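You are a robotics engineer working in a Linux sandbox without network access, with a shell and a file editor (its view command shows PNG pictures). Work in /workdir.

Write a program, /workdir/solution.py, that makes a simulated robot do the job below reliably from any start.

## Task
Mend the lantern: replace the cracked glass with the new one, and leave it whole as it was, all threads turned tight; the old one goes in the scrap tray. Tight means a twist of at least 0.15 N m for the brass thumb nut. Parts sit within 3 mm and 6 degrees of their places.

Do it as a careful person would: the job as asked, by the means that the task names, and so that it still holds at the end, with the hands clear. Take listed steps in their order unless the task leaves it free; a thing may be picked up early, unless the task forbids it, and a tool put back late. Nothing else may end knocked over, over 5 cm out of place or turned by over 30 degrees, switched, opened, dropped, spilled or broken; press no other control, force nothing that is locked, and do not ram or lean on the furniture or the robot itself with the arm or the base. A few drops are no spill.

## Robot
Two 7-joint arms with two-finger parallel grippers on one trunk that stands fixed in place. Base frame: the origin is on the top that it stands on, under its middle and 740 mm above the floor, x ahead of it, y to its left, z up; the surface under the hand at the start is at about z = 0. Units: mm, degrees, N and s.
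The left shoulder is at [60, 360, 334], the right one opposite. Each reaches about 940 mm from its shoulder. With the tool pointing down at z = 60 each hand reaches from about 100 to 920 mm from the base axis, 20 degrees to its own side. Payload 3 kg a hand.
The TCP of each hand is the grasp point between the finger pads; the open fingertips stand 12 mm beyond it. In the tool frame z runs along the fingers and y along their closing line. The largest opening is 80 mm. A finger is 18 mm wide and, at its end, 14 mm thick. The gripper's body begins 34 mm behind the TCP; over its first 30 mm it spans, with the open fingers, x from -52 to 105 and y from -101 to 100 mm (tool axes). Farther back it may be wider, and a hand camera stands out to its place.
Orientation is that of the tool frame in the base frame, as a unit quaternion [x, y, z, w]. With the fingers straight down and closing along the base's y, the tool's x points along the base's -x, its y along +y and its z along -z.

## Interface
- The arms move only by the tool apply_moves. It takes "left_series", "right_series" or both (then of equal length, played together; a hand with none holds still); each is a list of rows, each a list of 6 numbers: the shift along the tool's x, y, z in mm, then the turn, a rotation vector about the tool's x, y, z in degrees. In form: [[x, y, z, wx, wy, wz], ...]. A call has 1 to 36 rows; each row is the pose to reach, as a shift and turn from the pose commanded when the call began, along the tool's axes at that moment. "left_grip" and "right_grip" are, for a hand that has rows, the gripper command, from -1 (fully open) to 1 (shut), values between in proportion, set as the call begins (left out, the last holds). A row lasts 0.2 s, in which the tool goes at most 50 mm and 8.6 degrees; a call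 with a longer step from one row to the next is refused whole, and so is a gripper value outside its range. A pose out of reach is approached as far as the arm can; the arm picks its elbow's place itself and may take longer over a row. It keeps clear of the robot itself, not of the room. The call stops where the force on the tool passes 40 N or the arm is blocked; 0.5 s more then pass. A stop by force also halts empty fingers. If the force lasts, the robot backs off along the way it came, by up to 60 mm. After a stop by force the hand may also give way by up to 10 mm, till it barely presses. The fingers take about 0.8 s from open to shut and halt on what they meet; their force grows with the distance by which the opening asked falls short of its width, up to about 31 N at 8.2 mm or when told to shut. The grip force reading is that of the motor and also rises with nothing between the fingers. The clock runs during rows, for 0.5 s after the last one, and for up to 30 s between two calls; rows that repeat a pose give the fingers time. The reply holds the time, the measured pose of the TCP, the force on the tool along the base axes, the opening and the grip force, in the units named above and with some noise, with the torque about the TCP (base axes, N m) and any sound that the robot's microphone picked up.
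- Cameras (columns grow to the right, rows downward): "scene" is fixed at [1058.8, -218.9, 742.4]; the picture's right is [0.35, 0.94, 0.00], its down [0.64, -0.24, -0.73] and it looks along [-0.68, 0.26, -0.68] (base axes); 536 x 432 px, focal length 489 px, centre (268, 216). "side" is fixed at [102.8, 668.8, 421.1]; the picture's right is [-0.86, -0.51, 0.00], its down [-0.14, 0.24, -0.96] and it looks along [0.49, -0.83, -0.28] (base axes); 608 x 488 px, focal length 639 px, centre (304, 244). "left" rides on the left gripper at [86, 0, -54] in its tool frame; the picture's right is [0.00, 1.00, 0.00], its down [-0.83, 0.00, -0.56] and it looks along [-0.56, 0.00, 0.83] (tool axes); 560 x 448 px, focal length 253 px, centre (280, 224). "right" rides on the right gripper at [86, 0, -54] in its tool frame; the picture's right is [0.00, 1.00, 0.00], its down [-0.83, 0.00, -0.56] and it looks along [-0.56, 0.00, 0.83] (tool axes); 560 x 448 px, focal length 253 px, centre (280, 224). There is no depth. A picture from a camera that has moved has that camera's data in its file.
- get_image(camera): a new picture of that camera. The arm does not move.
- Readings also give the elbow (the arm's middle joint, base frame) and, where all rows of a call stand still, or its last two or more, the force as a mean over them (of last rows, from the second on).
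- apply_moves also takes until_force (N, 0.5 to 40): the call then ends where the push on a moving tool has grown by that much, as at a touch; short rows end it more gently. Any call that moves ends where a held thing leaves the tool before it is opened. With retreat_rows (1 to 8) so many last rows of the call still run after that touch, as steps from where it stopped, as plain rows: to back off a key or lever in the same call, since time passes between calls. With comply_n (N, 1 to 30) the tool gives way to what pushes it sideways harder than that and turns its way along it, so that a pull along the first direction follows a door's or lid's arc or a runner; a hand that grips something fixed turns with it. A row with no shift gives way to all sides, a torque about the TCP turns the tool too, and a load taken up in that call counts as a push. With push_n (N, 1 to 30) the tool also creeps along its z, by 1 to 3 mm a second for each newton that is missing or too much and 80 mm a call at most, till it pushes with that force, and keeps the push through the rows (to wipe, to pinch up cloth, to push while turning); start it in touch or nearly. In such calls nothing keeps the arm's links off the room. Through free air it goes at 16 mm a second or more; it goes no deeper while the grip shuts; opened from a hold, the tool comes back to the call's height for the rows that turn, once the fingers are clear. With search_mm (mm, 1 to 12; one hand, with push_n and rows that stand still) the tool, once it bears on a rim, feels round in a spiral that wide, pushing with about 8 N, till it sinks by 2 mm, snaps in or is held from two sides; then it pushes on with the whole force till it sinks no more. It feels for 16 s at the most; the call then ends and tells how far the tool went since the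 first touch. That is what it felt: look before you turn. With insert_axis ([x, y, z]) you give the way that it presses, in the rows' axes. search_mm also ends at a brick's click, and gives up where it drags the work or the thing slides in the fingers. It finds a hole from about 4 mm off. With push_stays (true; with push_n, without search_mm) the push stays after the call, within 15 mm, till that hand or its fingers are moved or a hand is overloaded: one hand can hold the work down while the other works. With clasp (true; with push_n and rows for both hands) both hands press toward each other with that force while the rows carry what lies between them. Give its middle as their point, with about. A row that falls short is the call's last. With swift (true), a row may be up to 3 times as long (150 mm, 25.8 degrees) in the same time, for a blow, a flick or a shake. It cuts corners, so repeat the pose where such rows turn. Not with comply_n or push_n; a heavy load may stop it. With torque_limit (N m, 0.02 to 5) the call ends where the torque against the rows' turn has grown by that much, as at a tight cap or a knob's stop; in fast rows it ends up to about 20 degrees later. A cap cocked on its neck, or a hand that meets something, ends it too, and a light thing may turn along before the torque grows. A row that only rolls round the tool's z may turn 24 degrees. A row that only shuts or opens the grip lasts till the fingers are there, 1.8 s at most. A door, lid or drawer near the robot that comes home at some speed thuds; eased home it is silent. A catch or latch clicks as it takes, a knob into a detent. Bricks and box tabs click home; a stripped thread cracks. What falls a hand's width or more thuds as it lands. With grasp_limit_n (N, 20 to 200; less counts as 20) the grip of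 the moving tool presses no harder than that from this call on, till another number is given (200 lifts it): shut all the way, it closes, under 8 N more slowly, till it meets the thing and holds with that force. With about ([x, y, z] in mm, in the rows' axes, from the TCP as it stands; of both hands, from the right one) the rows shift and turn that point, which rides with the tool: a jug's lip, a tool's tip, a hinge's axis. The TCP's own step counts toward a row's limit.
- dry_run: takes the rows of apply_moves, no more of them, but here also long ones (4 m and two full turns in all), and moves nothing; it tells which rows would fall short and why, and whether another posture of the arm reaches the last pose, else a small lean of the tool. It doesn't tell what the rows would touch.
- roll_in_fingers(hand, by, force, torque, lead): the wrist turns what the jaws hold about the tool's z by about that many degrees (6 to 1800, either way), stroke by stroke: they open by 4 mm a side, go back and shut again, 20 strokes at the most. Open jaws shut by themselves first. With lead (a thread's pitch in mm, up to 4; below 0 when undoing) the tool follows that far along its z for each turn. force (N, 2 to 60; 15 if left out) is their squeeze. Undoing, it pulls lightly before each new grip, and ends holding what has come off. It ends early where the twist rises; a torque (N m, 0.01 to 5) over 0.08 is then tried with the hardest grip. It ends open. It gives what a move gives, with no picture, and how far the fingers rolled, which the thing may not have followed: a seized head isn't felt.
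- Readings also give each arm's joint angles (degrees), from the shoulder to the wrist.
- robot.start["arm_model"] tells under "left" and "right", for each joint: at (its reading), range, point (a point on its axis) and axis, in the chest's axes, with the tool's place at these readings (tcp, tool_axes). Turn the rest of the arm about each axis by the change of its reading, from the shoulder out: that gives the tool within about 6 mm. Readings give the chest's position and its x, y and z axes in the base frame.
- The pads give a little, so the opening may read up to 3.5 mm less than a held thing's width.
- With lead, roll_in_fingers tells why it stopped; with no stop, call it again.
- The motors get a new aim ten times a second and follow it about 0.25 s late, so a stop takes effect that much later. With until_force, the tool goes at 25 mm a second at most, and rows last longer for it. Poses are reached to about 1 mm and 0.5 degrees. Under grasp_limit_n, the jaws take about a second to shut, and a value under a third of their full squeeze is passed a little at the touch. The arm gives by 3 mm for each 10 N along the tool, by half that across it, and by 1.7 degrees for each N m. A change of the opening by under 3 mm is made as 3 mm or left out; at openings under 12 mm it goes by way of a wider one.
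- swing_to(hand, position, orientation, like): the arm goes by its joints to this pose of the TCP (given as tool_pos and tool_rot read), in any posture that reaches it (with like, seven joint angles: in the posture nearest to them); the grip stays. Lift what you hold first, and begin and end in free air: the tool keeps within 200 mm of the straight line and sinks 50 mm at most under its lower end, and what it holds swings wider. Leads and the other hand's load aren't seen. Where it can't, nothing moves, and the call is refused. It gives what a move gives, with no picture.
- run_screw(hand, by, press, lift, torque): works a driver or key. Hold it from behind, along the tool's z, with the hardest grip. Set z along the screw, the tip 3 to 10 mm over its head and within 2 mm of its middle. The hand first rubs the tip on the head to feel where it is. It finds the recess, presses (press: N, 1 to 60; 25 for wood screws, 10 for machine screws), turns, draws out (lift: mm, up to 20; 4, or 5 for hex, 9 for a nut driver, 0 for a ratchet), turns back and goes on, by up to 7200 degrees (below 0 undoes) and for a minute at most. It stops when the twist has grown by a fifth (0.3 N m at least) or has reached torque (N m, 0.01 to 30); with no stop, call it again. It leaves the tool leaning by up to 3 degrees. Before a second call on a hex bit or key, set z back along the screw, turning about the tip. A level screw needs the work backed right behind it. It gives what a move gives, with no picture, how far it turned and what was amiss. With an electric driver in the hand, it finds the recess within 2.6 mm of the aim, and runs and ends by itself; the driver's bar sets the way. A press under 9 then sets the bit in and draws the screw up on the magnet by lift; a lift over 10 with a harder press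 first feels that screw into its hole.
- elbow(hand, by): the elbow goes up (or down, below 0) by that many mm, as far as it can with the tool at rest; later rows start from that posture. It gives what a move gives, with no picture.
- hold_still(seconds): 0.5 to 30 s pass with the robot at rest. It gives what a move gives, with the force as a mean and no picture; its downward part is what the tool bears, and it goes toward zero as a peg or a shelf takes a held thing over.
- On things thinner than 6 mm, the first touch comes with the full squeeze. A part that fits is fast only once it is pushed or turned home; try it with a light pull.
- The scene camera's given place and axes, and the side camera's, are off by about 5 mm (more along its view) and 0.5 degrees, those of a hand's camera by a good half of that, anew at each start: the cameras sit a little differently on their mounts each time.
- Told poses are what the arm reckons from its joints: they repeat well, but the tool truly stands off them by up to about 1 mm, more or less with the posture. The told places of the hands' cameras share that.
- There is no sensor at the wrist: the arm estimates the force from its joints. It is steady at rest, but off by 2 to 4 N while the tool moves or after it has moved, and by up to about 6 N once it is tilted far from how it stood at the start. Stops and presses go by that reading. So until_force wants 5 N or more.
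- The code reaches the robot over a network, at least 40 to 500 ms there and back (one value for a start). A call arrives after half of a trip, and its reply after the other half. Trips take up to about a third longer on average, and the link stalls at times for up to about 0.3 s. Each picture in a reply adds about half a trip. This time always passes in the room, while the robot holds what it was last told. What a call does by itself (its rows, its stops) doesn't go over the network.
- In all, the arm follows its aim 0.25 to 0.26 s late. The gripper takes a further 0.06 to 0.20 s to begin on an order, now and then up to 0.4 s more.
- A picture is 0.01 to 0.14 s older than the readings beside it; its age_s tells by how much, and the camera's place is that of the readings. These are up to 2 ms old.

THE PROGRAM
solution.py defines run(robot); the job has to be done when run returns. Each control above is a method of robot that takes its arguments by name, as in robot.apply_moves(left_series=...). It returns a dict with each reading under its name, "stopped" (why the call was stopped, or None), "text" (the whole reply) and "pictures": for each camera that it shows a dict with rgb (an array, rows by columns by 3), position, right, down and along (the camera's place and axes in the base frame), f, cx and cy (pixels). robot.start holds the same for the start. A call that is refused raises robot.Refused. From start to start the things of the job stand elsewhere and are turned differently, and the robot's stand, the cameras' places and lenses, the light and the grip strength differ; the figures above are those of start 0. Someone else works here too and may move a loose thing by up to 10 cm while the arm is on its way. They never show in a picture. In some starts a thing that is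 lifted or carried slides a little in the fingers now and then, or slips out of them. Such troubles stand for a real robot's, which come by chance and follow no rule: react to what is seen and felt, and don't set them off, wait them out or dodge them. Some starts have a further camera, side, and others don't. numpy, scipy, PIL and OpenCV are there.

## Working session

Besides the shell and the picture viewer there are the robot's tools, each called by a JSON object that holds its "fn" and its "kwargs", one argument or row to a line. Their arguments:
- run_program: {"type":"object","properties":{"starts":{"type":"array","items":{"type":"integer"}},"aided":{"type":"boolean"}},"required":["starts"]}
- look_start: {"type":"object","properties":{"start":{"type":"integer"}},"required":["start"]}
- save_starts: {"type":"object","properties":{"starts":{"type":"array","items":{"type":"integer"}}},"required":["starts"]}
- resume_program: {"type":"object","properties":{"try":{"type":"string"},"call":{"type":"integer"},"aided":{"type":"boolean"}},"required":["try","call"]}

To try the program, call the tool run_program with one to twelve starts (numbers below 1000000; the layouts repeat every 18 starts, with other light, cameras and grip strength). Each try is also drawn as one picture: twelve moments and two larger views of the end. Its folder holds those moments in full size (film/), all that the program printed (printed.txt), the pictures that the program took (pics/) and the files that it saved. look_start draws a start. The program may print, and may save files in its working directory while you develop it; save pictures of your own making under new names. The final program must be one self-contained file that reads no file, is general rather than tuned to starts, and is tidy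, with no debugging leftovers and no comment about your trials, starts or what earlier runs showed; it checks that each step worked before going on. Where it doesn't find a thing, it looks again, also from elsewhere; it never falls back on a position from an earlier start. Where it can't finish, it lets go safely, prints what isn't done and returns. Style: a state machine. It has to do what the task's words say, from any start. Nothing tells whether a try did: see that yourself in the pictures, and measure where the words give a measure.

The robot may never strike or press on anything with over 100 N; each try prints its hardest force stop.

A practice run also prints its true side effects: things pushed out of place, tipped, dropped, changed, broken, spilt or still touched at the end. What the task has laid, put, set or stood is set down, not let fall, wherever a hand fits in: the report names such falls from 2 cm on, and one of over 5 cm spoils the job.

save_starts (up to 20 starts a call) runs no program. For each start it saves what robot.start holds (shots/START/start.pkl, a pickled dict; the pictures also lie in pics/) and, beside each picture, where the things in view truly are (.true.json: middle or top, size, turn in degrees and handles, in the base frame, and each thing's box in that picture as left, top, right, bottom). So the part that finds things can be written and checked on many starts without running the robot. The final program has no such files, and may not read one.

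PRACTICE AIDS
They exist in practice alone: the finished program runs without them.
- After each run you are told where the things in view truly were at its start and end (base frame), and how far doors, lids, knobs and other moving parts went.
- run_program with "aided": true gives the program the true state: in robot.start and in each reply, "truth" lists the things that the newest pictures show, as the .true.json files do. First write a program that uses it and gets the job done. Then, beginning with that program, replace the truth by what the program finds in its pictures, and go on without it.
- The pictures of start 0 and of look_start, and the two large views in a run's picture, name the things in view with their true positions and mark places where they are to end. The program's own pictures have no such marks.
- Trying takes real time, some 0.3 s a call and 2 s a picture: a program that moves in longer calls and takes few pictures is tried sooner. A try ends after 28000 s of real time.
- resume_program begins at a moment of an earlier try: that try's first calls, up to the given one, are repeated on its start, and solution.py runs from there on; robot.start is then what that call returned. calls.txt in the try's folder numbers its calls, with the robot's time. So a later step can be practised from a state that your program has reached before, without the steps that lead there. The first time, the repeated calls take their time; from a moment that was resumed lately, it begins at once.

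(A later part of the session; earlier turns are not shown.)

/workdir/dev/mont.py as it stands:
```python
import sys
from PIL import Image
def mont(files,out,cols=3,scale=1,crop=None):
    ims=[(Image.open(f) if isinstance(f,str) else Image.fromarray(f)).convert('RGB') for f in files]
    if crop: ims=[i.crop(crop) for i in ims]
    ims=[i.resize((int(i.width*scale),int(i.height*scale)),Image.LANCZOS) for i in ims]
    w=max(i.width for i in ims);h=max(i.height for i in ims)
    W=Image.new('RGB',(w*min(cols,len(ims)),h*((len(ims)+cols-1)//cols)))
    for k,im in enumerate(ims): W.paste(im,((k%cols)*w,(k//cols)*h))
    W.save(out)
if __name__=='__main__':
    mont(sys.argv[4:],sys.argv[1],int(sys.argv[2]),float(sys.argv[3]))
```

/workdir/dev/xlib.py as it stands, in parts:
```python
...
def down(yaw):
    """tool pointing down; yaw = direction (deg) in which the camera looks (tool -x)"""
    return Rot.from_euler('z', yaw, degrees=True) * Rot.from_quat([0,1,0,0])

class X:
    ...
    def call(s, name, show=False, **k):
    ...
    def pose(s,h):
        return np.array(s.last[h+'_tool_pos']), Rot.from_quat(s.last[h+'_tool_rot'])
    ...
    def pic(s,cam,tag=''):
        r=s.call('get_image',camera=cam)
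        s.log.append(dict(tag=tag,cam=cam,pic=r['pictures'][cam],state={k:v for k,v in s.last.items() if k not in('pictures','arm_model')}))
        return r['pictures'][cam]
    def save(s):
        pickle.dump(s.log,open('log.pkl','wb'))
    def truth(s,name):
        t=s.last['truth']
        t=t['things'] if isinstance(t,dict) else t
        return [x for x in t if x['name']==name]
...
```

{"fn": "resume_program", "kwargs": {
  "try": "008_start0",
  "call": 182,
  "aided": true
}}

```text
start 0: the program ran to its end; ended at 377 s after 60 calls; force stops 2, the hardest at 40 N; side effects: none; picture: runs/009_start0/film.png
truly, at the start (base frame, mm): glass middle [233.0, 79.0, 55.0], turned 7.0 degrees; lantern roof middle [389.0, -35.0, 161.0], turned 135.0 degrees; brass thumb nut middle [428.0, -74.0, 137.0], turned 135.0 degrees; brass thumb nut middle [350.0, 3.0, 137.0], turned 135.0 degrees; cracked glass middle [389.0, -35.0, 73.0], turned 135.0 degrees; lantern scrap top [620.0, -150.0, 4.0], turned 154.0 degrees; leaflet middle [225.0, -255.0, 133.0], turned 126.0 degrees; scrap tray middle [620.0, -150.0, 18.0], turned 154.0 degrees; lantern foot middle [389.0, -35.0, 71.0], turned 135.0 degrees
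truly, at the end (base frame, mm): glass middle [232.0, 79.0, 55.0], turned 17.0 degrees; lantern roof middle [306.0, 157.0, 25.0], turned -2.0 degrees; brass thumb nut middle [536.0, 12.0, 6.0], turned 158.0 degrees; brass thumb nut middle [433.0, 105.0, 6.0], turned 159.0 degrees; cracked glass middle [620.0, -151.0, 59.0], turned 135.0 degrees; lantern scrap top [620.0, -150.0, 4.0], turned 154.0 degrees; lantern foot middle [386.0, -38.0, 71.0], turned 135.0 degrees; leaflet middle [225.0, -255.0, 133.0], turned 126.0 degrees; scrap tray middle [620.0, -150.0, 18.0], turned 154.0 degrees
-45 p=[387.7 -38.4 115.4] y=-45.2 F=[-0.5, 0.1, 2.7] Tz=-0.07 w=54.4 g=31.0
    truth: ked glass [387.0, -38.0, 73.0] y135.0 t0
-52 p=[387.7 -38.5 115.3] y=-52.1 F=[-0.4, 0.3, 1.4] Tz=0.05 w=55.4 g=30.7
    truth: ked glass [387.0, -38.0, 73.0] y135.0 t0
-60 p=[387.6 -38.6 115.3] y=-60.3 F=[1.5, 1.1, 0.8] Tz=-0.07 w=55.8 g=30.7
    truth: ked glass [387.0, -38.0, 73.0] y135.0 t0
-45 p=[387.7 -38.4 115.1] y=-45.2 F=[0.6, -0.1, 1.0] Tz=-0.22 w=54.4 g=31.1
    truth: ked glass [387.0, -38.0, 73.0] y135.0 t0
1 p=[386.6 -37.9 116.8] y=-45.2 F=[1.3, 0.3, -0.2] Tz=-0.12 w=54.4 g=30.9
    truth: ked glass [386.0, -37.0, 74.0] y135.0 t0
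2 p=[386.2 -37.  117.8] y=-45.2 F=[1.6, -0.5, -0.1] Tz=-0.08 w=54.4 g=31.1
    truth: ked glass [386.0, -37.0, 75.0] y135.0 t0
3 p=[385.8 -36.4 117.6] y=-45.0 F=[2.5, -1.8, -0.1] Tz=-0.06 w=54.4 g=30.9
    truth: ked glass [385.0, -36.0, 75.0] y135.0 t1
4 p=[385.3 -35.8 118.1] y=-45.2 F=[3.4, -3.0, -0.6] Tz=-0.05 w=54.4 g=31.1
    truth: ked glass [385.0, -36.0, 75.0] y135.0 t1
1 p=[387.9 -38.3 116.3] y=-45.0 F=[-0.1, 1.6, -1.3] Tz=-0.11 w=54.4 g=31.6
    truth: ked glass [387.0, -38.0, 74.0] y135.0 t0
2 p=[388.3 -38.8 116.9] y=-45.2 F=[-1.8, 1.9, -1.6] Tz=-0.14 w=54.4 g=31.0
    truth: ked glass [387.0, -38.0, 74.0] y135.0 t0
3 p=[388.7 -39.7 117.3] y=-45.0 F=[-2.9, 3.1, -0.6] Tz=-0.09 w=54.4 g=31.4
    truth: ked glass [388.0, -39.0, 75.0] y135.0 t1
4 p=[388.7 -39.7 117.3] y=-45.0 F=[-2.7, 3.1, -0.8] Tz=-0.1 w=54.4 g=31.2
    truth: ked glass [388.0, -39.0, 75.0] y135.0 t1
 p=[386.9 -38.2 135.3] y=-45.0 F=[0.7, 0.7, -1.4] Tz=-0.35 w=54.7 g=30.6
 p=[ 620.5 -151.3  102. ] y=-45.0 F=[0.8, 0.6, 1.3] Tz=-0.05 w=54.7 g=30.9 STOP
```

```bash
cd /workdir; python3 - <<'EOF'
import sys,pickle; sys.path.insert(0,'dev')
from mont import *
import numpy as np
L=pickle.load(open('runs/009_start0/log.pkl','rb'))
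print([(i,l['cam']) for i,l in enumerate(L)])
def c(i,b,s=(560,560)): return np.array(Image.fromarray(L[i]['pic']['rgb']).crop(b).resize(s,Image.LANCZOS))
mont([c(6,(110,108,450,448)),c(10,(110,108,450,448)),c(11,(110,108,450,448)),c(17,(170,60,390,280)),c(18,(310,250,470,410)),c(14,(110,68,450,408))],'v/a.png')
EOF
```

```text
[(0, 'left'), (1, 'left'), (2, 'left'), (3, 'left'), (4, 'left'), (5, 'left'), (6, 'left'), (7, 'side'), (8, 'left'), (9, 'side'), (10, 'left'), (11, 'left'), (12, 'left'), (13, 'left'), (14, 'left'), (15, 'left'), (16, 'left'), (17, 'left'), (18, 'side'), (19, 'scene')]
```

View /workdir/v/a.png

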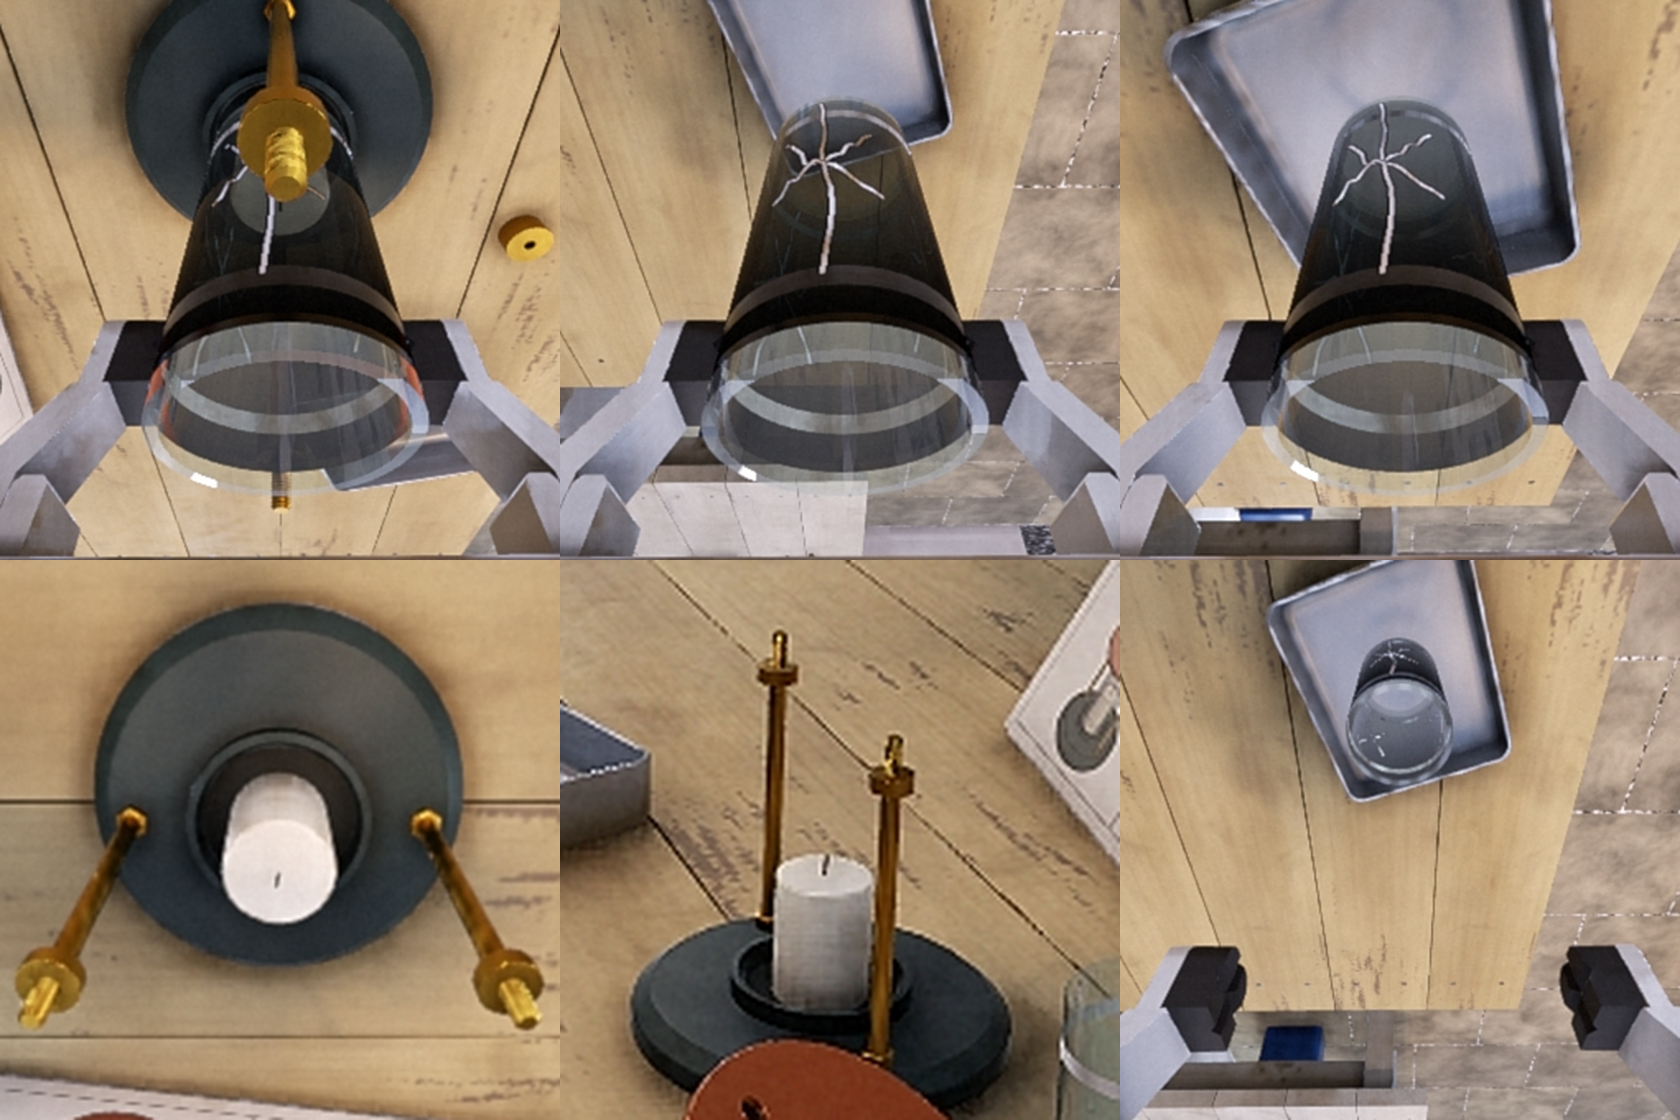

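```bash
cd /workdir; cat > dev/geo.py <<'EOF'
import numpy as np, cv2, pickle, json
def proj(c,P):
    d=np.asarray(P,float)-c['position']; z=d@c['along']
    return np.stack([c['cx']+c['f']*(d@c['right'])/z, c['cy']+c['f']*(d@c['down'])/z],-1),z
def load(i):
    d=pickle.load(open(f'/workdir/shots/{i}/start.pkl','rb')); th={}
    for cam in d['pictures']:
        for x in json.load(open(f'/workdir/shots/{i}/pics/000_{cam}.true.json'))['things']:
            th[(x['name'],tuple(x.get('centre',x.get('top'))))]=x
    return d,list(th.values())
EOF
python3 - <<'EOF'
import sys; sys.path.insert(0,'dev')
from geo import *; from mont import *
ims=[]
for i in range(18):
    d,th=load(i); c=d['pictures']['scene']
    L=[t for t in th if t['name']=='lantern roof'][0]; C=np.array(L['centre'],float);C[2]=0
    a=np.radians(L['yaw']); u=np.array([np.cos(a),np.sin(a),0]); v=np.array([np.sin(a),-np.cos(a),0])
    s=3.0
    U,V=np.meshgrid(np.arange(-450,600,s),np.arange(-380,380,s))
    P=C+U[...,None]*u+V[...,None]*v
    q,z=proj(c,P); im=cv2.remap(c['rgb'],q[...,0].astype('f4'),q[...,1].astype('f4'),cv2.INTER_LINEAR)
    f=lambda p:(int(((np.r_[p[:2],0]-C)@u+450)/s),int(((np.r_[p[:2],0]-C)@v+380)/s))
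    for t in th:
        if 'centre' not in t or 'nut' in t['name']: continue
        if t['name'] in('leaflet','scrap tray'):
            b=np.radians(t['yaw']); e1=np.array([np.cos(b),np.sin(b)])*t['size'][0]/2; e2=np.array([-np.sin(b),np.cos(b)])*t['size'][1]/2
            cv2.polylines(im,[np.array([f(np.array(t['centre'][:2])+x*e1+y*e2) for x,y in((1,1),(1,-1),(-1,-1),(-1,1))])],True,(255,0,255))
        else: cv2.circle(im,f(np.array(t['centre'])),int(t['size'][0]/2/s),(0,255,0))
    for p in ([60,360],[60,-360],[0,0]): cv2.circle(im,f(np.array(p)),int(70/s),(0,0,255))
    cv2.putText(im,str(i),(3,20),0,.7,(255,0,0),2)
    ims.append(im)
mont(ims,'v/a.png',5)
EOF
```

```text
(no output)
```

View /workdir/v/a.png

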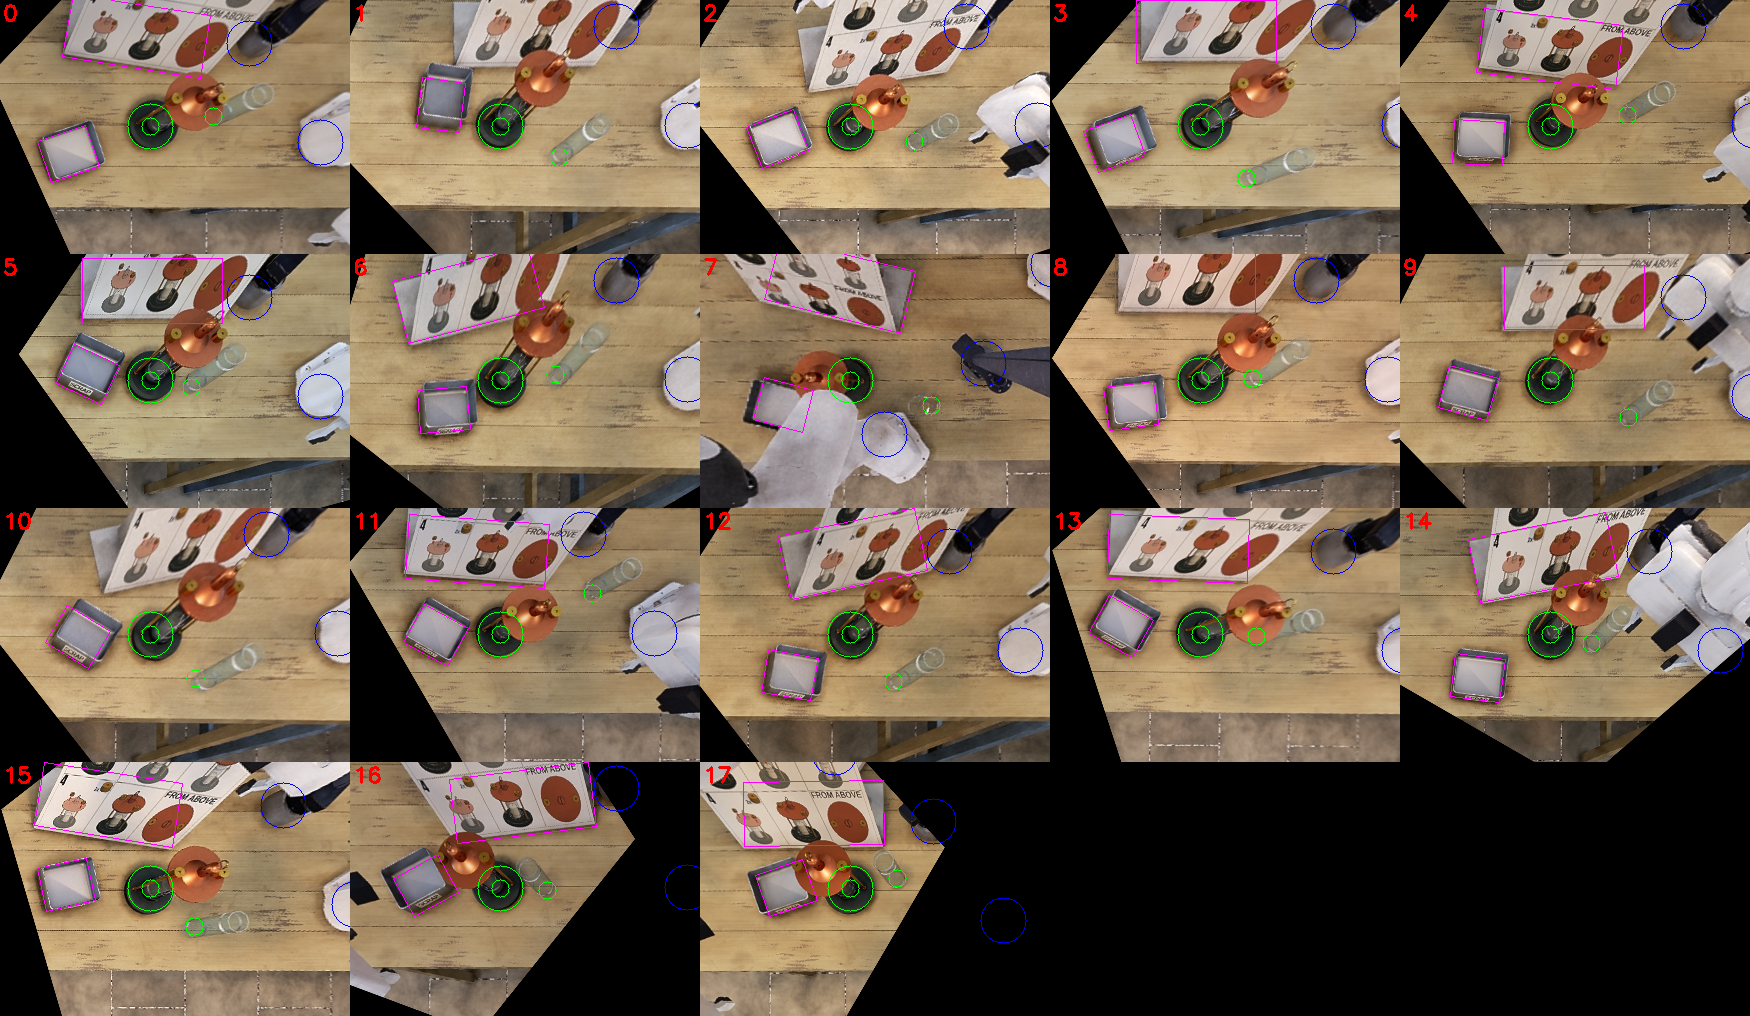

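```bash
cd /workdir/dev
cat > e9.py <<'EOF'
SH={'left':np.array([60,360.]),'right':np.array([60,-360.])}
def wrap(a): return (a+180)%360-180
def polar(h,p):
    d=np.array(p[:2])-SH[h]; return np.hypot(*d),np.degrees(np.arctan2(d[1],d[0]))
def q7of(h,p,yaw):
    a=(polar(h,p)[1]-yaw)*(1 if h=='right' else -1)
    return wrap(a+45)-45
def reach(h,p):
    r,_=polar(h,p); d=np.hypot(r-88,p[2]+207-334); return r>280 and 265<d<690
def travel(x,h,p,yaw,grip=None):
    p0,R0=x.cmd.get(h) or x.pose(h); m=R0.as_matrix(); y0=np.degrees(np.arctan2(-m[1,0],-m[0,0]))
    r0,a0=polar(h,p0); r1,a1=polar(h,p); sg=1 if h=='right' else -1
    dy=(a1-a0)-sg*(q7of(h,p,yaw)-q7of(h,p0,y0))
    n=int(max(abs(r1-r0)/30,abs(a1-a0)*max(r0,r1)/57/30,abs(p[2]-p0[2])/30,abs(dy)/8))+1
    P=[(np.r_[SH[h]+(r0+(r1-r0)*t)*np.array([np.cos(np.radians(a0+(a1-a0)*t)),np.sin(np.radians(a0+(a1-a0)*t))]),p0[2]+(p[2]-p0[2])*t],down(y0+dy*t)) for t in np.arange(1,n+1)/n]
    P.append(P[-1])
    for i in range(0,len(P),20):
        pc,Rc=x.cmd.get(h) or x.pose(h); Q=P[i:i+20]; x.cmd[h]=Q[-1]
        k={h+'_series':[[float(v) for v in np.r_[Rc.inv().apply(a-pc),(Rc.inv()*b).as_rotvec(degrees=True)]] for a,b in Q]}
        if grip is not None: k[h+'_grip']=grip
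        r=x.call('apply_moves',**k)
        if r is None or r['stopped']: print('stop',r and r['stopped']); return
    e=np.linalg.norm(x.pose(h)[0]-p)
    if e>3: print('short',h,p,yaw,e,[l for l in r['text'].split('\n') if not l.startswith(('left_','right_','chest','time'))])
def run(robot):
    x=X(robot)
    L=x.truth('lantern roof')[0]; c=np.array(L['centre'],float); c[2]=0
    g=np.array(x.truth('glass')[0]['centre'],float); g[2]=0
    t=np.array(x.truth('scrap tray')[0]['centre'],float); t[2]=0
    dirv=lambda a:np.array([np.cos(np.radians(a)),np.sin(np.radians(a)),0])
    def park(h):
        s=1 if h=='left' else -1
        az=max(50,s*polar(h,c)[1]+100)*s
        travel(x,h,np.r_[SH[h]+430*dirv(az)[:2],400],az)
    def view(h,p,yaw,tag):
        while not reach(h,p) and polar(h,p)[0]>500: p=p-10*dirv(polar(h,p)[1])
        if not reach(h,p) or not -200<q7of(h,p,yaw)<112: print('skip',tag); return
        travel(x,h,p,yaw); x.pic(h,tag)
    h='left' if reach('left',c+[0,0,300]) and int(abs(g[0]))%2 else 'right'
    park('left' if h=='right' else 'right')
    az=polar(h,c)[1]
    for dy in (0,-80,80):
        view(h,c-120*dirv(az+dy)+[0,0,450],az+dy,'survey')
    x.pic('scene','survey')
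    for dy in (-70,0,70):
        view(h,c+[0,0,300 if dy==-70 else 235],az+dy,'lantern')
    view(h,c+[0,0,300],az,'lantern')
    view(h,g+[0,0,300],polar(h,g)[1],'glass')
    view(h,g+[0,0,190],polar(h,g)[1],'glass')
    view(h,g+[0,0,300],polar(h,g)[1]+60,'glass')
    view(h,t+[0,0,300],polar(h,t)[1],'tray')
    x.save()
EOF
cat xlib.py e9.py > ../solution.py
```

```text
(no output)
```

{"fn": "run_program", "kwargs": {
  "starts": [19,20,21,22,23,25,27,29,31,32,34,35],
  "aided": true
}}

```text
start 19: the program ran to its end; ended at 48 s after 26 calls; force stops 0; side effects: none; picture: runs/010_start19/film.png
truly, at the start (base frame, mm): glass middle [400.0, 156.0, 55.0], turned -89.0 degrees; lantern roof middle [460.0, -35.0, 161.0], turned 135.0 degrees; brass thumb nut middle [499.0, -74.0, 137.0], turned 135.0 degrees; brass thumb nut middle [421.0, 4.0, 137.0], turned 135.0 degrees; cracked glass middle [460.0, -35.0, 73.0], turned 135.0 degrees; lantern scrap top [539.0, -205.0, 4.0], turned 38.0 degrees; scrap tray middle [539.0, -205.0, 18.0], turned 38.0 degrees; lantern foot middle [460.0, -35.0, 71.0], turned 135.0 degrees; leaflet middle [218.0, -174.0, 133.0], turned 136.0 degrees
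truly, at the end (base frame, mm): glass middle [400.0, 156.0, 55.0], turned -89.0 degrees; lantern roof middle [460.0, -35.0, 161.0], turned 135.0 degrees; brass thumb nut middle [499.0, -74.0, 137.0], turned 135.0 degrees; brass thumb nut middle [421.0, 4.0, 137.0], turned 135.0 degrees; cracked glass middle [460.0, -35.0, 73.0], turned 135.0 degrees; lantern scrap top [539.0, -205.0, 4.0], turned 38.0 degrees; scrap tray middle [539.0, -205.0, 18.0], turned 38.0 degrees; lantern foot middle [460.0, -35.0, 71.0], turned 135.0 degrees; leaflet middle [218.0, -174.0, 133.0], turned 136.0 degrees

start 20: the program ran to its end; ended at 53 s after 26 calls; force stops 0; side effects: none; picture: runs/010_start20/film.png
truly, at the start (base frame, mm): glass middle [354.0, 132.0, 55.0], turned 0.0 degrees; lantern roof middle [460.0, -35.0, 161.0], turned 135.0 degrees; brass thumb nut middle [499.0, -74.0, 137.0], turned 135.0 degrees; brass thumb nut middle [421.0, 4.0, 137.0], turned 135.0 degrees; cracked glass middle [460.0, -35.0, 73.0], turned 135.0 degrees; lantern scrap top [639.0, -162.0, 4.0], turned 156.0 degrees; scrap tray middle [639.0, -162.0, 18.0], turned 156.0 degrees; lantern foot middle [460.0, -35.0, 71.0], turned 135.0 degrees
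truly, at the end (base frame, mm): glass middle [354.0, 132.0, 55.0], turned 0.0 degrees; lantern roof middle [460.0, -35.0, 161.0], turned 135.0 degrees; brass thumb nut middle [499.0, -74.0, 137.0], turned 135.0 degrees; brass thumb nut middle [421.0, 4.0, 137.0], turned 135.0 degrees; cracked glass middle [460.0, -35.0, 73.0], turned 135.0 degrees; lantern scrap top [639.0, -162.0, 4.0], turned 156.0 degrees; scrap tray middle [639.0, -162.0, 18.0], turned 156.0 degrees; lantern foot middle [460.0, -35.0, 71.0], turned 135.0 degrees; leaflet middle [250.0, -149.0, 133.0], turned 143.0 degrees

start 21: the program ran to its end; ended at 44 s after 26 calls; force stops 0; side effects: none; picture: runs/010_start21/film.png
truly, at the start (base frame, mm): glass middle [506.0, 138.0, 55.0], turned 4.0 degrees; lantern roof middle [495.0, -71.0, 161.0], turned 135.0 degrees; brass thumb nut middle [534.0, -110.0, 137.0], turned 135.0 degrees; brass thumb nut middle [456.0, -32.0, 137.0], turned 135.0 degrees; cracked glass middle [495.0, -71.0, 73.0], turned 135.0 degrees; lantern scrap top [712.0, -217.0, 4.0], turned 155.0 degrees; leaflet middle [279.0, -258.0, 133.0], turned 135.0 degrees; lantern foot middle [495.0, -71.0, 71.0], turned 135.0 degrees; scrap tray middle [712.0, -217.0, 18.0], turned 155.0 degrees
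truly, at the end (base frame, mm): glass middle [506.0, 138.0, 55.0], turned 4.0 degrees; lantern roof middle [495.0, -71.0, 161.0], turned 135.0 degrees; brass thumb nut middle [534.0, -110.0, 137.0], turned 135.0 degrees; brass thumb nut middle [456.0, -32.0, 137.0], turned 135.0 degrees; cracked glass middle [495.0, -71.0, 73.0], turned 135.0 degrees; lantern scrap top [712.0, -217.0, 4.0], turned 155.0 degrees; scrap tray middle [712.0, -217.0, 18.0], turned 155.0 degrees; lantern foot middle [495.0, -71.0, 71.0], turned 135.0 degrees

start 22: the program ran to its end; ended at 44 s after 26 calls; force stops 0; side effects: none; picture: runs/010_start22/film.png
truly, at the start (base frame, mm): glass middle [306.0, 69.0, 55.0], turned 52.0 degrees; lantern roof middle [495.0, -71.0, 161.0], turned 135.0 degrees; brass thumb nut middle [534.0, -110.0, 137.0], turned 135.0 degrees; brass thumb nut middle [456.0, -32.0, 137.0], turned 135.0 degrees; cracked glass middle [495.0, -71.0, 73.0], turned 135.0 degrees; lantern scrap top [680.0, -188.0, 4.0], turned 132.0 degrees; leaflet middle [330.0, -237.0, 133.0], turned 128.0 degrees; lantern foot middle [495.0, -71.0, 71.0], turned 135.0 degrees; scrap tray middle [680.0, -188.0, 18.0], turned 132.0 degrees
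truly, at the end (base frame, mm): glass middle [306.0, 69.0, 55.0], turned 52.0 degrees; lantern roof middle [495.0, -71.0, 161.0], turned 135.0 degrees; brass thumb nut middle [534.0, -110.0, 137.0], turned 135.0 degrees; brass thumb nut middle [456.0, -32.0, 137.0], turned 135.0 degrees; cracked glass middle [495.0, -71.0, 73.0], turned 135.0 degrees; lantern scrap top [680.0, -188.0, 4.0], turned 132.0 degrees; scrap tray middle [680.0, -188.0, 18.0], turned 132.0 degrees; lantern foot middle [495.0, -71.0, 71.0], turned 135.0 degrees; leaflet middle [330.0, -237.0, 133.0], turned 128.0 degrees

start 23: the program ran to its end; ended at 43 s after 26 calls; force stops 0; side effects: none; picture: runs/010_start23/film.png
truly, at the start (base frame, mm): glass middle [314.0, 68.0, 55.0], turned 97.0 degrees; lantern roof middle [389.0, -35.0, 161.0], turned 135.0 degrees; brass thumb nut middle [428.0, -74.0, 137.0], turned 135.0 degrees; brass thumb nut middle [350.0, 4.0, 137.0], turned 135.0 degrees; cracked glass middle [389.0, -35.0, 73.0], turned 135.0 degrees; lantern scrap top [508.0, -178.0, 4.0], turned 110.0 degrees; scrap tray middle [508.0, -178.0, 18.0], turned 110.0 degrees; lantern foot middle [389.0, -35.0, 71.0], turned 135.0 degrees; leaflet middle [193.0, -219.0, 133.0], turned 135.0 degrees
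truly, at the end (base frame, mm): glass middle [314.0, 68.0, 55.0], turned 97.0 degrees; lantern roof middle [389.0, -35.0, 161.0], turned 135.0 degrees; brass thumb nut middle [428.0, -74.0, 137.0], turned 135.0 degrees; brass thumb nut middle [350.0, 4.0, 137.0], turned 135.0 degrees; cracked glass middle [389.0, -35.0, 73.0], turned 135.0 degrees; lantern scrap top [508.0, -178.0, 4.0], turned 110.0 degrees; scrap tray middle [508.0, -178.0, 18.0], turned 110.0 degrees; lantern foot middle [389.0, -35.0, 71.0], turned 135.0 degrees; leaflet middle [193.0, -219.0, 133.0], turned 135.0 degrees

start 25: the program ran to its end; ended at 39 s after 25 calls; force stops 0; side effects: none; picture: runs/010_start25/film.png
truly, at the start (base frame, mm): glass middle [23.0, 198.0, 55.0], turned -44.0 degrees; lantern roof middle [247.0, 318.0, 161.0], turned -135.0 degrees; brass thumb nut middle [286.0, 357.0, 137.0], turned -135.0 degrees; brass thumb nut middle [209.0, 279.0, 137.0], turned -135.0 degrees; cracked glass middle [247.0, 318.0, 73.0], turned -135.0 degrees; lantern scrap top [337.0, 510.0, 4.0], turned -150.0 degrees; leaflet middle [470.0, 137.0, 133.0], turned -149.0 degrees; scrap tray middle [337.0, 510.0, 18.0], turned -150.0 degrees
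truly, at the end (base frame, mm): glass middle [23.0, 198.0, 55.0], turned -44.0 degrees; lantern roof middle [247.0, 318.0, 161.0], turned -135.0 degrees; brass thumb nut middle [286.0, 357.0, 137.0], turned -135.0 degrees; brass thumb nut middle [209.0, 279.0, 137.0], turned -135.0 degrees; cracked glass middle [247.0, 318.0, 73.0], turned -135.0 degrees; lantern scrap top [337.0, 510.0, 4.0], turned -150.0 degrees; leaflet middle [470.0, 137.0, 133.0], turned -149.0 degrees; lantern foot middle [247.0, 318.0, 71.0], turned -135.0 degrees
3355907 450.        ] -5.41945332273383 77.86110631742986 ['right hand out of reach, approached as far as the arm can: row 6 (row 6: the arm would meet the other arm; short by 15.0 mm and 7.0 degrees)', "right joints allow a turn about the tool's z of: [0.0, 0.0]"]
short right [355.38275282 266.49098242 450.        ] 154.58054667726617 76.64526268649418 ["right joints allow a turn about the tool's z of: [170.0, -160.0]"]
short right [247. 318. 300.] 4.58054667726617 83.498862267698 ['right hand out of reach, approached as far as the arm can: row 12 (row 12: the arm would meet the other arm; short by 6.0 mm and 5.0 degrees)', "right joints allow a turn about the tool's z of: [0.0, -40.0]"]
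short right [247. 318. 235.] 74.58054667726617 112.00290174812436 ['right hand out of reach, approached as far as the arm can: row 5 (row 5: the arm would meet the other arm; short by 7.0 mm and 8.0 degrees)', "right joints allow a turn about the tool's z of: [10.0, 0.0]"]
short right [247. 318. 235.] 144.58054667726617 111.95539290270924 ['right hand out of reach, approached as far as the arm can: row 1 (row 1: the arm would meet the other arm; short by 0.0 mm and 8.0 degrees)', "right joints allow a turn about the tool's z of: [10.0, 0.0]"]
short right [247. 318. 300.] 74.58054667726617 97.49348696195045 ['right hand out of reach, approached as far as the arm can: row 7 (row 7: the arm would meet the other arm; short by 4.0 mm and 4.0 degrees)', "right joints allow a turn about the tool's z of: [0.0, -90.0]"]
short right [ 23. 198. 300.] 93.79362909487757 303.2067776287331 ['right hand out of reach, approached as far as the arm can: row 1 (row 1: the arm would meet the other arm; short by 34.0 mm and 2.0 degrees)', "right joints allow a turn about the tool's z of: [0.0, -90.0]"]
short right [ 23. 198. 190.] 93.79362909487757 341.05934967392403 ['right hand out of reach, approached as far as the arm can: row 1 (row 1: the arm would meet the other arm; short by 15.0 mm and 0.0 degrees)', "right joints allow a turn about the tool's z of: [0.0, -60.0]"]
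short right [ 23. 198. 300.] 153.7936290948776 302.9099206034692 ['right hand out of reach, approached as far as the arm can: row 2 (row 2: the arm would meet the other arm; short by 15.0 mm and 8.0 degrees)', "right joints allow a turn about the tool's z of: [0.0, -80.0]"]
short right [288.458483  357.5410838 300.       ] 72.3390031999996 303.4930523515153 ["right joints allow a turn about the tool's z of: [40.0, -320.0]"]

start 27: the program ran to its end; ended at 42 s after 26 calls; force stops 0; side effects: none; picture: runs/010_start27/film.png
truly, at the start (base frame, mm): glass middle [373.0, 139.0, 55.0], turned 82.0 degrees; lantern roof middle [460.0, -106.0, 161.0], turned 135.0 degrees; brass thumb nut middle [499.0, -145.0, 137.0], turned 135.0 degrees; brass thumb nut middle [421.0, -67.0, 137.0], turned 135.0 degrees; cracked glass middle [460.0, -106.0, 73.0], turned 135.0 degrees; lantern scrap top [659.0, -253.0, 4.0], turned 120.0 degrees; scrap tray middle [659.0, -253.0, 18.0], turned 120.0 degrees; leaflet middle [232.0, -231.0, 133.0], turned 135.0 degrees; lantern foot middle [460.0, -106.0, 71.0], turned 135.0 degrees
truly, at the end (base frame, mm): glass middle [373.0, 139.0, 55.0], turned 82.0 degrees; lantern roof middle [460.0, -106.0, 161.0], turned 135.0 degrees; brass thumb nut middle [499.0, -145.0, 137.0], turned 135.0 degrees; brass thumb nut middle [421.0, -67.0, 137.0], turned 135.0 degrees; cracked glass middle [460.0, -106.0, 73.0], turned 135.0 degrees; lantern scrap top [659.0, -253.0, 4.0], turned 120.0 degrees; scrap tray middle [659.0, -253.0, 18.0], turned 120.0 degrees; lantern foot middle [460.0, -106.0, 71.0], turned 135.0 degrees; leaflet middle [232.0, -231.0, 133.0], turned 135.0 degrees

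start 29: the program ran to its end; ended at 42 s after 25 calls; force stops 0; side effects: none; picture: runs/010_start29/film.png
truly, at the start (base frame, mm): glass middle [106.0, 143.0, 55.0], turned 78.0 degrees; lantern roof middle [389.0, 35.0, 161.0], turned 135.0 degrees; brass thumb nut middle [428.0, -4.0, 137.0], turned 135.0 degrees; brass thumb nut middle [350.0, 74.0, 137.0], turned 135.0 degrees; cracked glass middle [389.0, 35.0, 73.0], turned 135.0 degrees; lantern scrap top [526.0, -98.0, 4.0], turned 106.0 degrees; scrap tray middle [526.0, -98.0, 18.0], turned 106.0 degrees; leaflet middle [261.0, -190.0, 133.0], turned 131.0 degrees; lantern foot middle [389.0, 35.0, 71.0], turned 135.0 degrees
truly, at the end (base frame, mm): glass middle [106.0, 143.0, 55.0], turned 78.0 degrees; lantern roof middle [389.0, 35.0, 161.0], turned 135.0 degrees; brass thumb nut middle [428.0, -4.0, 137.0], turned 135.0 degrees; brass thumb nut middle [350.0, 74.0, 137.0], turned 135.0 degrees; cracked glass middle [389.0, 35.0, 73.0], turned 135.0 degrees; lantern scrap top [526.0, -98.0, 4.0], turned 106.0 degrees; scrap tray middle [526.0, -98.0, 18.0], turned 106.0 degrees; lantern foot middle [389.0, 35.0, 71.0], turned 135.0 degrees; leaflet middle [261.0, -190.0, 133.0], turned 131.0 degrees

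start 31: the program ran to its end; ended at 49 s after 25 calls; force stops 0; side effects: none; picture: runs/010_start31/film.png
truly, at the start (base frame, mm): glass middle [343.0, 17.0, 55.0], turned -150.0 degrees; lantern roof middle [460.0, -106.0, 161.0], turned 135.0 degrees; brass thumb nut middle [498.0, -145.0, 137.0], turned 135.0 degrees; brass thumb nut middle [421.0, -67.0, 137.0], turned 135.0 degrees; cracked glass middle [460.0, -106.0, 73.0], turned 135.0 degrees; lantern scrap top [611.0, -290.0, 4.0], turned 106.0 degrees; leaflet middle [323.0, -333.0, 133.0], turned 133.0 degrees; scrap tray middle [611.0, -290.0, 18.0], turned 106.0 degrees; lantern foot middle [460.0, -106.0, 71.0], turned 135.0 degrees
truly, at the end (base frame, mm): glass middle [343.0, 17.0, 55.0], turned -150.0 degrees; lantern roof middle [460.0, -106.0, 161.0], turned 135.0 degrees; brass thumb nut middle [498.0, -145.0, 137.0], turned 135.0 degrees; brass thumb nut middle [421.0, -67.0, 137.0], turned 135.0 degrees; cracked glass middle [460.0, -106.0, 73.0], turned 135.0 degrees; lantern scrap top [611.0, -290.0, 4.0], turned 106.0 degrees; scrap tray middle [611.0, -290.0, 18.0], turned 106.0 degrees; lantern foot middle [460.0, -106.0, 71.0], turned 135.0 degrees; leaflet middle [323.0, -333.0, 133.0], turned 133.0 degrees

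start 32: the program ran to its end; ended at 45 s after 25 calls; force stops 0; side effects: none; picture: runs/010_start32/film.png
truly, at the start (base frame, mm): glass middle [319.0, 72.0, 55.0], turned 102.0 degrees; lantern roof middle [389.0, -35.0, 161.0], turned 135.0 degrees; brass thumb nut middle [428.0, -74.0, 137.0], turned 135.0 degrees; brass thumb nut middle [350.0, 4.0, 137.0], turned 135.0 degrees; cracked glass middle [389.0, -35.0, 73.0], turned 135.0 degrees; lantern scrap top [635.0, -96.0, 4.0], turned 128.0 degrees; scrap tray middle [635.0, -96.0, 18.0], turned 128.0 degrees; leaflet middle [240.0, -212.0, 133.0], turned 146.0 degrees; lantern foot middle [389.0, -35.0, 71.0], turned 135.0 degrees
truly, at the end (base frame, mm): glass middle [319.0, 72.0, 55.0], turned 102.0 degrees; lantern roof middle [389.0, -35.0, 161.0], turned 135.0 degrees; brass thumb nut middle [428.0, -74.0, 137.0], turned 135.0 degrees; brass thumb nut middle [350.0, 4.0, 137.0], turned 135.0 degrees; cracked glass middle [389.0, -35.0, 73.0], turned 135.0 degrees; lantern scrap top [635.0, -96.0, 4.0], turned 128.0 degrees; scrap tray middle [635.0, -96.0, 18.0], turned 128.0 degrees; lantern foot middle [389.0, -35.0, 71.0], turned 135.0 degrees

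start 34: the program ran to its end; ended at 39 s after 25 calls; force stops 1, the hardest at 40 N; side effects: none; picture: runs/010_start34/film.png
truly, at the start (base frame, mm): glass middle [363.0, 68.0, 55.0], turned -171.0 degrees; lantern roof middle [460.0, -35.0, 161.0], turned 135.0 degrees; brass thumb nut middle [498.0, -74.0, 137.0], turned 135.0 degrees; brass thumb nut middle [421.0, 3.0, 137.0], turned 135.0 degrees; cracked glass middle [460.0, -35.0, 73.0], turned 135.0 degrees; lantern scrap top [611.0, -198.0, 4.0], turned 164.0 degrees; scrap tray middle [611.0, -198.0, 18.0], turned 164.0 degrees; lantern foot middle [460.0, -35.0, 71.0], turned 135.0 degrees; leaflet middle [229.0, -167.0, 133.0], turned 142.0 degrees
truly, at the end (base frame, mm): glass middle [363.0, 68.0, 55.0], turned -171.0 degrees; lantern roof middle [460.0, -35.0, 161.0], turned 135.0 degrees; brass thumb nut middle [498.0, -74.0, 137.0], turned 135.0 degrees; brass thumb nut middle [421.0, 3.0, 137.0], turned 135.0 degrees; cracked glass middle [460.0, -35.0, 73.0], turned 135.0 degrees; lantern scrap top [611.0, -198.0, 4.0], turned 164.0 degrees; scrap tray middle [611.0, -198.0, 18.0], turned 164.0 degrees; lantern foot middle [460.0, -35.0, 71.0], turned 135.0 degrees; leaflet middle [229.0, -167.0, 133.0], turned 142.0 degrees
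stop stopped in row 20 (right hand): the force on the tool passed its limit at 40 N (the readings are from after the stop); the commanded pose is now the measured one

start 35: the program ran to its end; ended at 41 s after 26 calls; force stops 0; side effects: none; picture: runs/010_start35/film.png
truly, at the start (base frame, mm): glass middle [194.0, 44.0, 55.0], turned 175.0 degrees; lantern roof middle [318.0, -35.0, 161.0], turned 135.0 degrees; brass thumb nut middle [357.0, -74.0, 137.0], turned 135.0 degrees; brass thumb nut middle [279.0, 4.0, 137.0], turned 135.0 degrees; cracked glass middle [318.0, -35.0, 73.0], turned 135.0 degrees; lantern scrap top [451.0, -172.0, 4.0], turned 154.0 degrees; scrap tray middle [451.0, -172.0, 18.0], turned 154.0 degrees; leaflet middle [234.0, -270.0, 133.0], turned 136.0 degrees; lantern foot middle [318.0, -35.0, 71.0], turned 135.0 degrees
truly, at the end (base frame, mm): glass middle [194.0, 44.0, 55.0], turned 175.0 degrees; lantern roof middle [318.0, -35.0, 161.0], turned 135.0 degrees; brass thumb nut middle [357.0, -74.0, 137.0], turned 135.0 degrees; brass thumb nut middle [279.0, 4.0, 137.0], turned 135.0 degrees; cracked glass middle [318.0, -35.0, 73.0], turned 135.0 degrees; lantern scrap top [451.0, -172.0, 4.0], turned 154.0 degrees; scrap tray middle [451.0, -172.0, 18.0], turned 154.0 degrees; leaflet middle [234.0, -270.0, 133.0], turned 136.0 degrees; lantern foot middle [318.0, -35.0, 71.0], turned 135.0 degrees
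```

```bash
ls /workdir/runs
```

```text
002_start0
003_start0
004_start0
005_start0
006_start0
007_start0
008_start0
009_start0
010_start19
010_start20
010_start21
010_start22
010_start23
010_start25
010_start27
010_start29
010_start31
010_start32
010_start34
010_start35
```

```bash
cd /workdir; ls runs/010_start34/film runs/010_start25/film | tr '\n' ' '; head -4 runs/010_start34/calls.txt; python3 - <<'EOF'
import sys,pickle,glob; sys.path.insert(0,'dev')
from mont import *
L=pickle.load(open('runs/010_start34/log.pkl','rb'))
print({k:v for k,v in L[0]['state'].items() if k.startswith('right_')})
M=pickle.load(open('runs/010_start25/log.pkl','rb'))
print({k:v for k,v in M[0]['state'].items() if 'angles' in k})
f=sorted(glob.glob('runs/010_start25/film/*'))
mont([L[2]['pic']['rgb'],'shots/16/pics/000_side.png','shots/7/pics/000_side.png',M[0]['pic']['rgb'],M[3]['pic']['rgb'],f[-3]],'v/a.png',3)
EOF
```

```text
runs/010_start25/film: 00_0s.png 01_8s.png 02_8s.png 03_16s.png 04_18s.png 05_18s.png 06_24s.png 07_24s.png 08_30s.png 09_38s.png 10_38s.png 11_39s.png  runs/010_start34/film: 00_0s.png 01_7s.png 02_7s.png 03_15s.png 04_16s.png 05_16s.png 06_23s.png 07_23s.png 08_29s.png 09_35s.png 10_35s.png 11_39s.png 1 4.5 s apply_moves
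2 6.6 s apply_moves
3 6.7 s get_image
4 9.8 s apply_moves
{'right_tool_pos': [340.9, -703.2, 388.6], 'right_tool_rot': [0.441, 0.898, -0.001, 0.001], 'right_contact_force': [1.8, -0.8, 0.0], 'right_wrist_torque': [0.22, 0.3, 0.02], 'right_grip_width': 80.0, 'right_grasp_force': 0.1, 'right_joint angles': [-24.5, -22.3, -23.2, 131.7, -9.4, 69.1, 9.5], 'right_elbow': [1.0, -369.0, 655.1]}
{'left_joint angles': [-64.5, -24.7, -19.8, 132.4, -8.7, 71.2, 7.2], 'right_joint angles': [50.3, 3.9, 25.3, 96.8, -1.9, 79.5, 1.3]}
```

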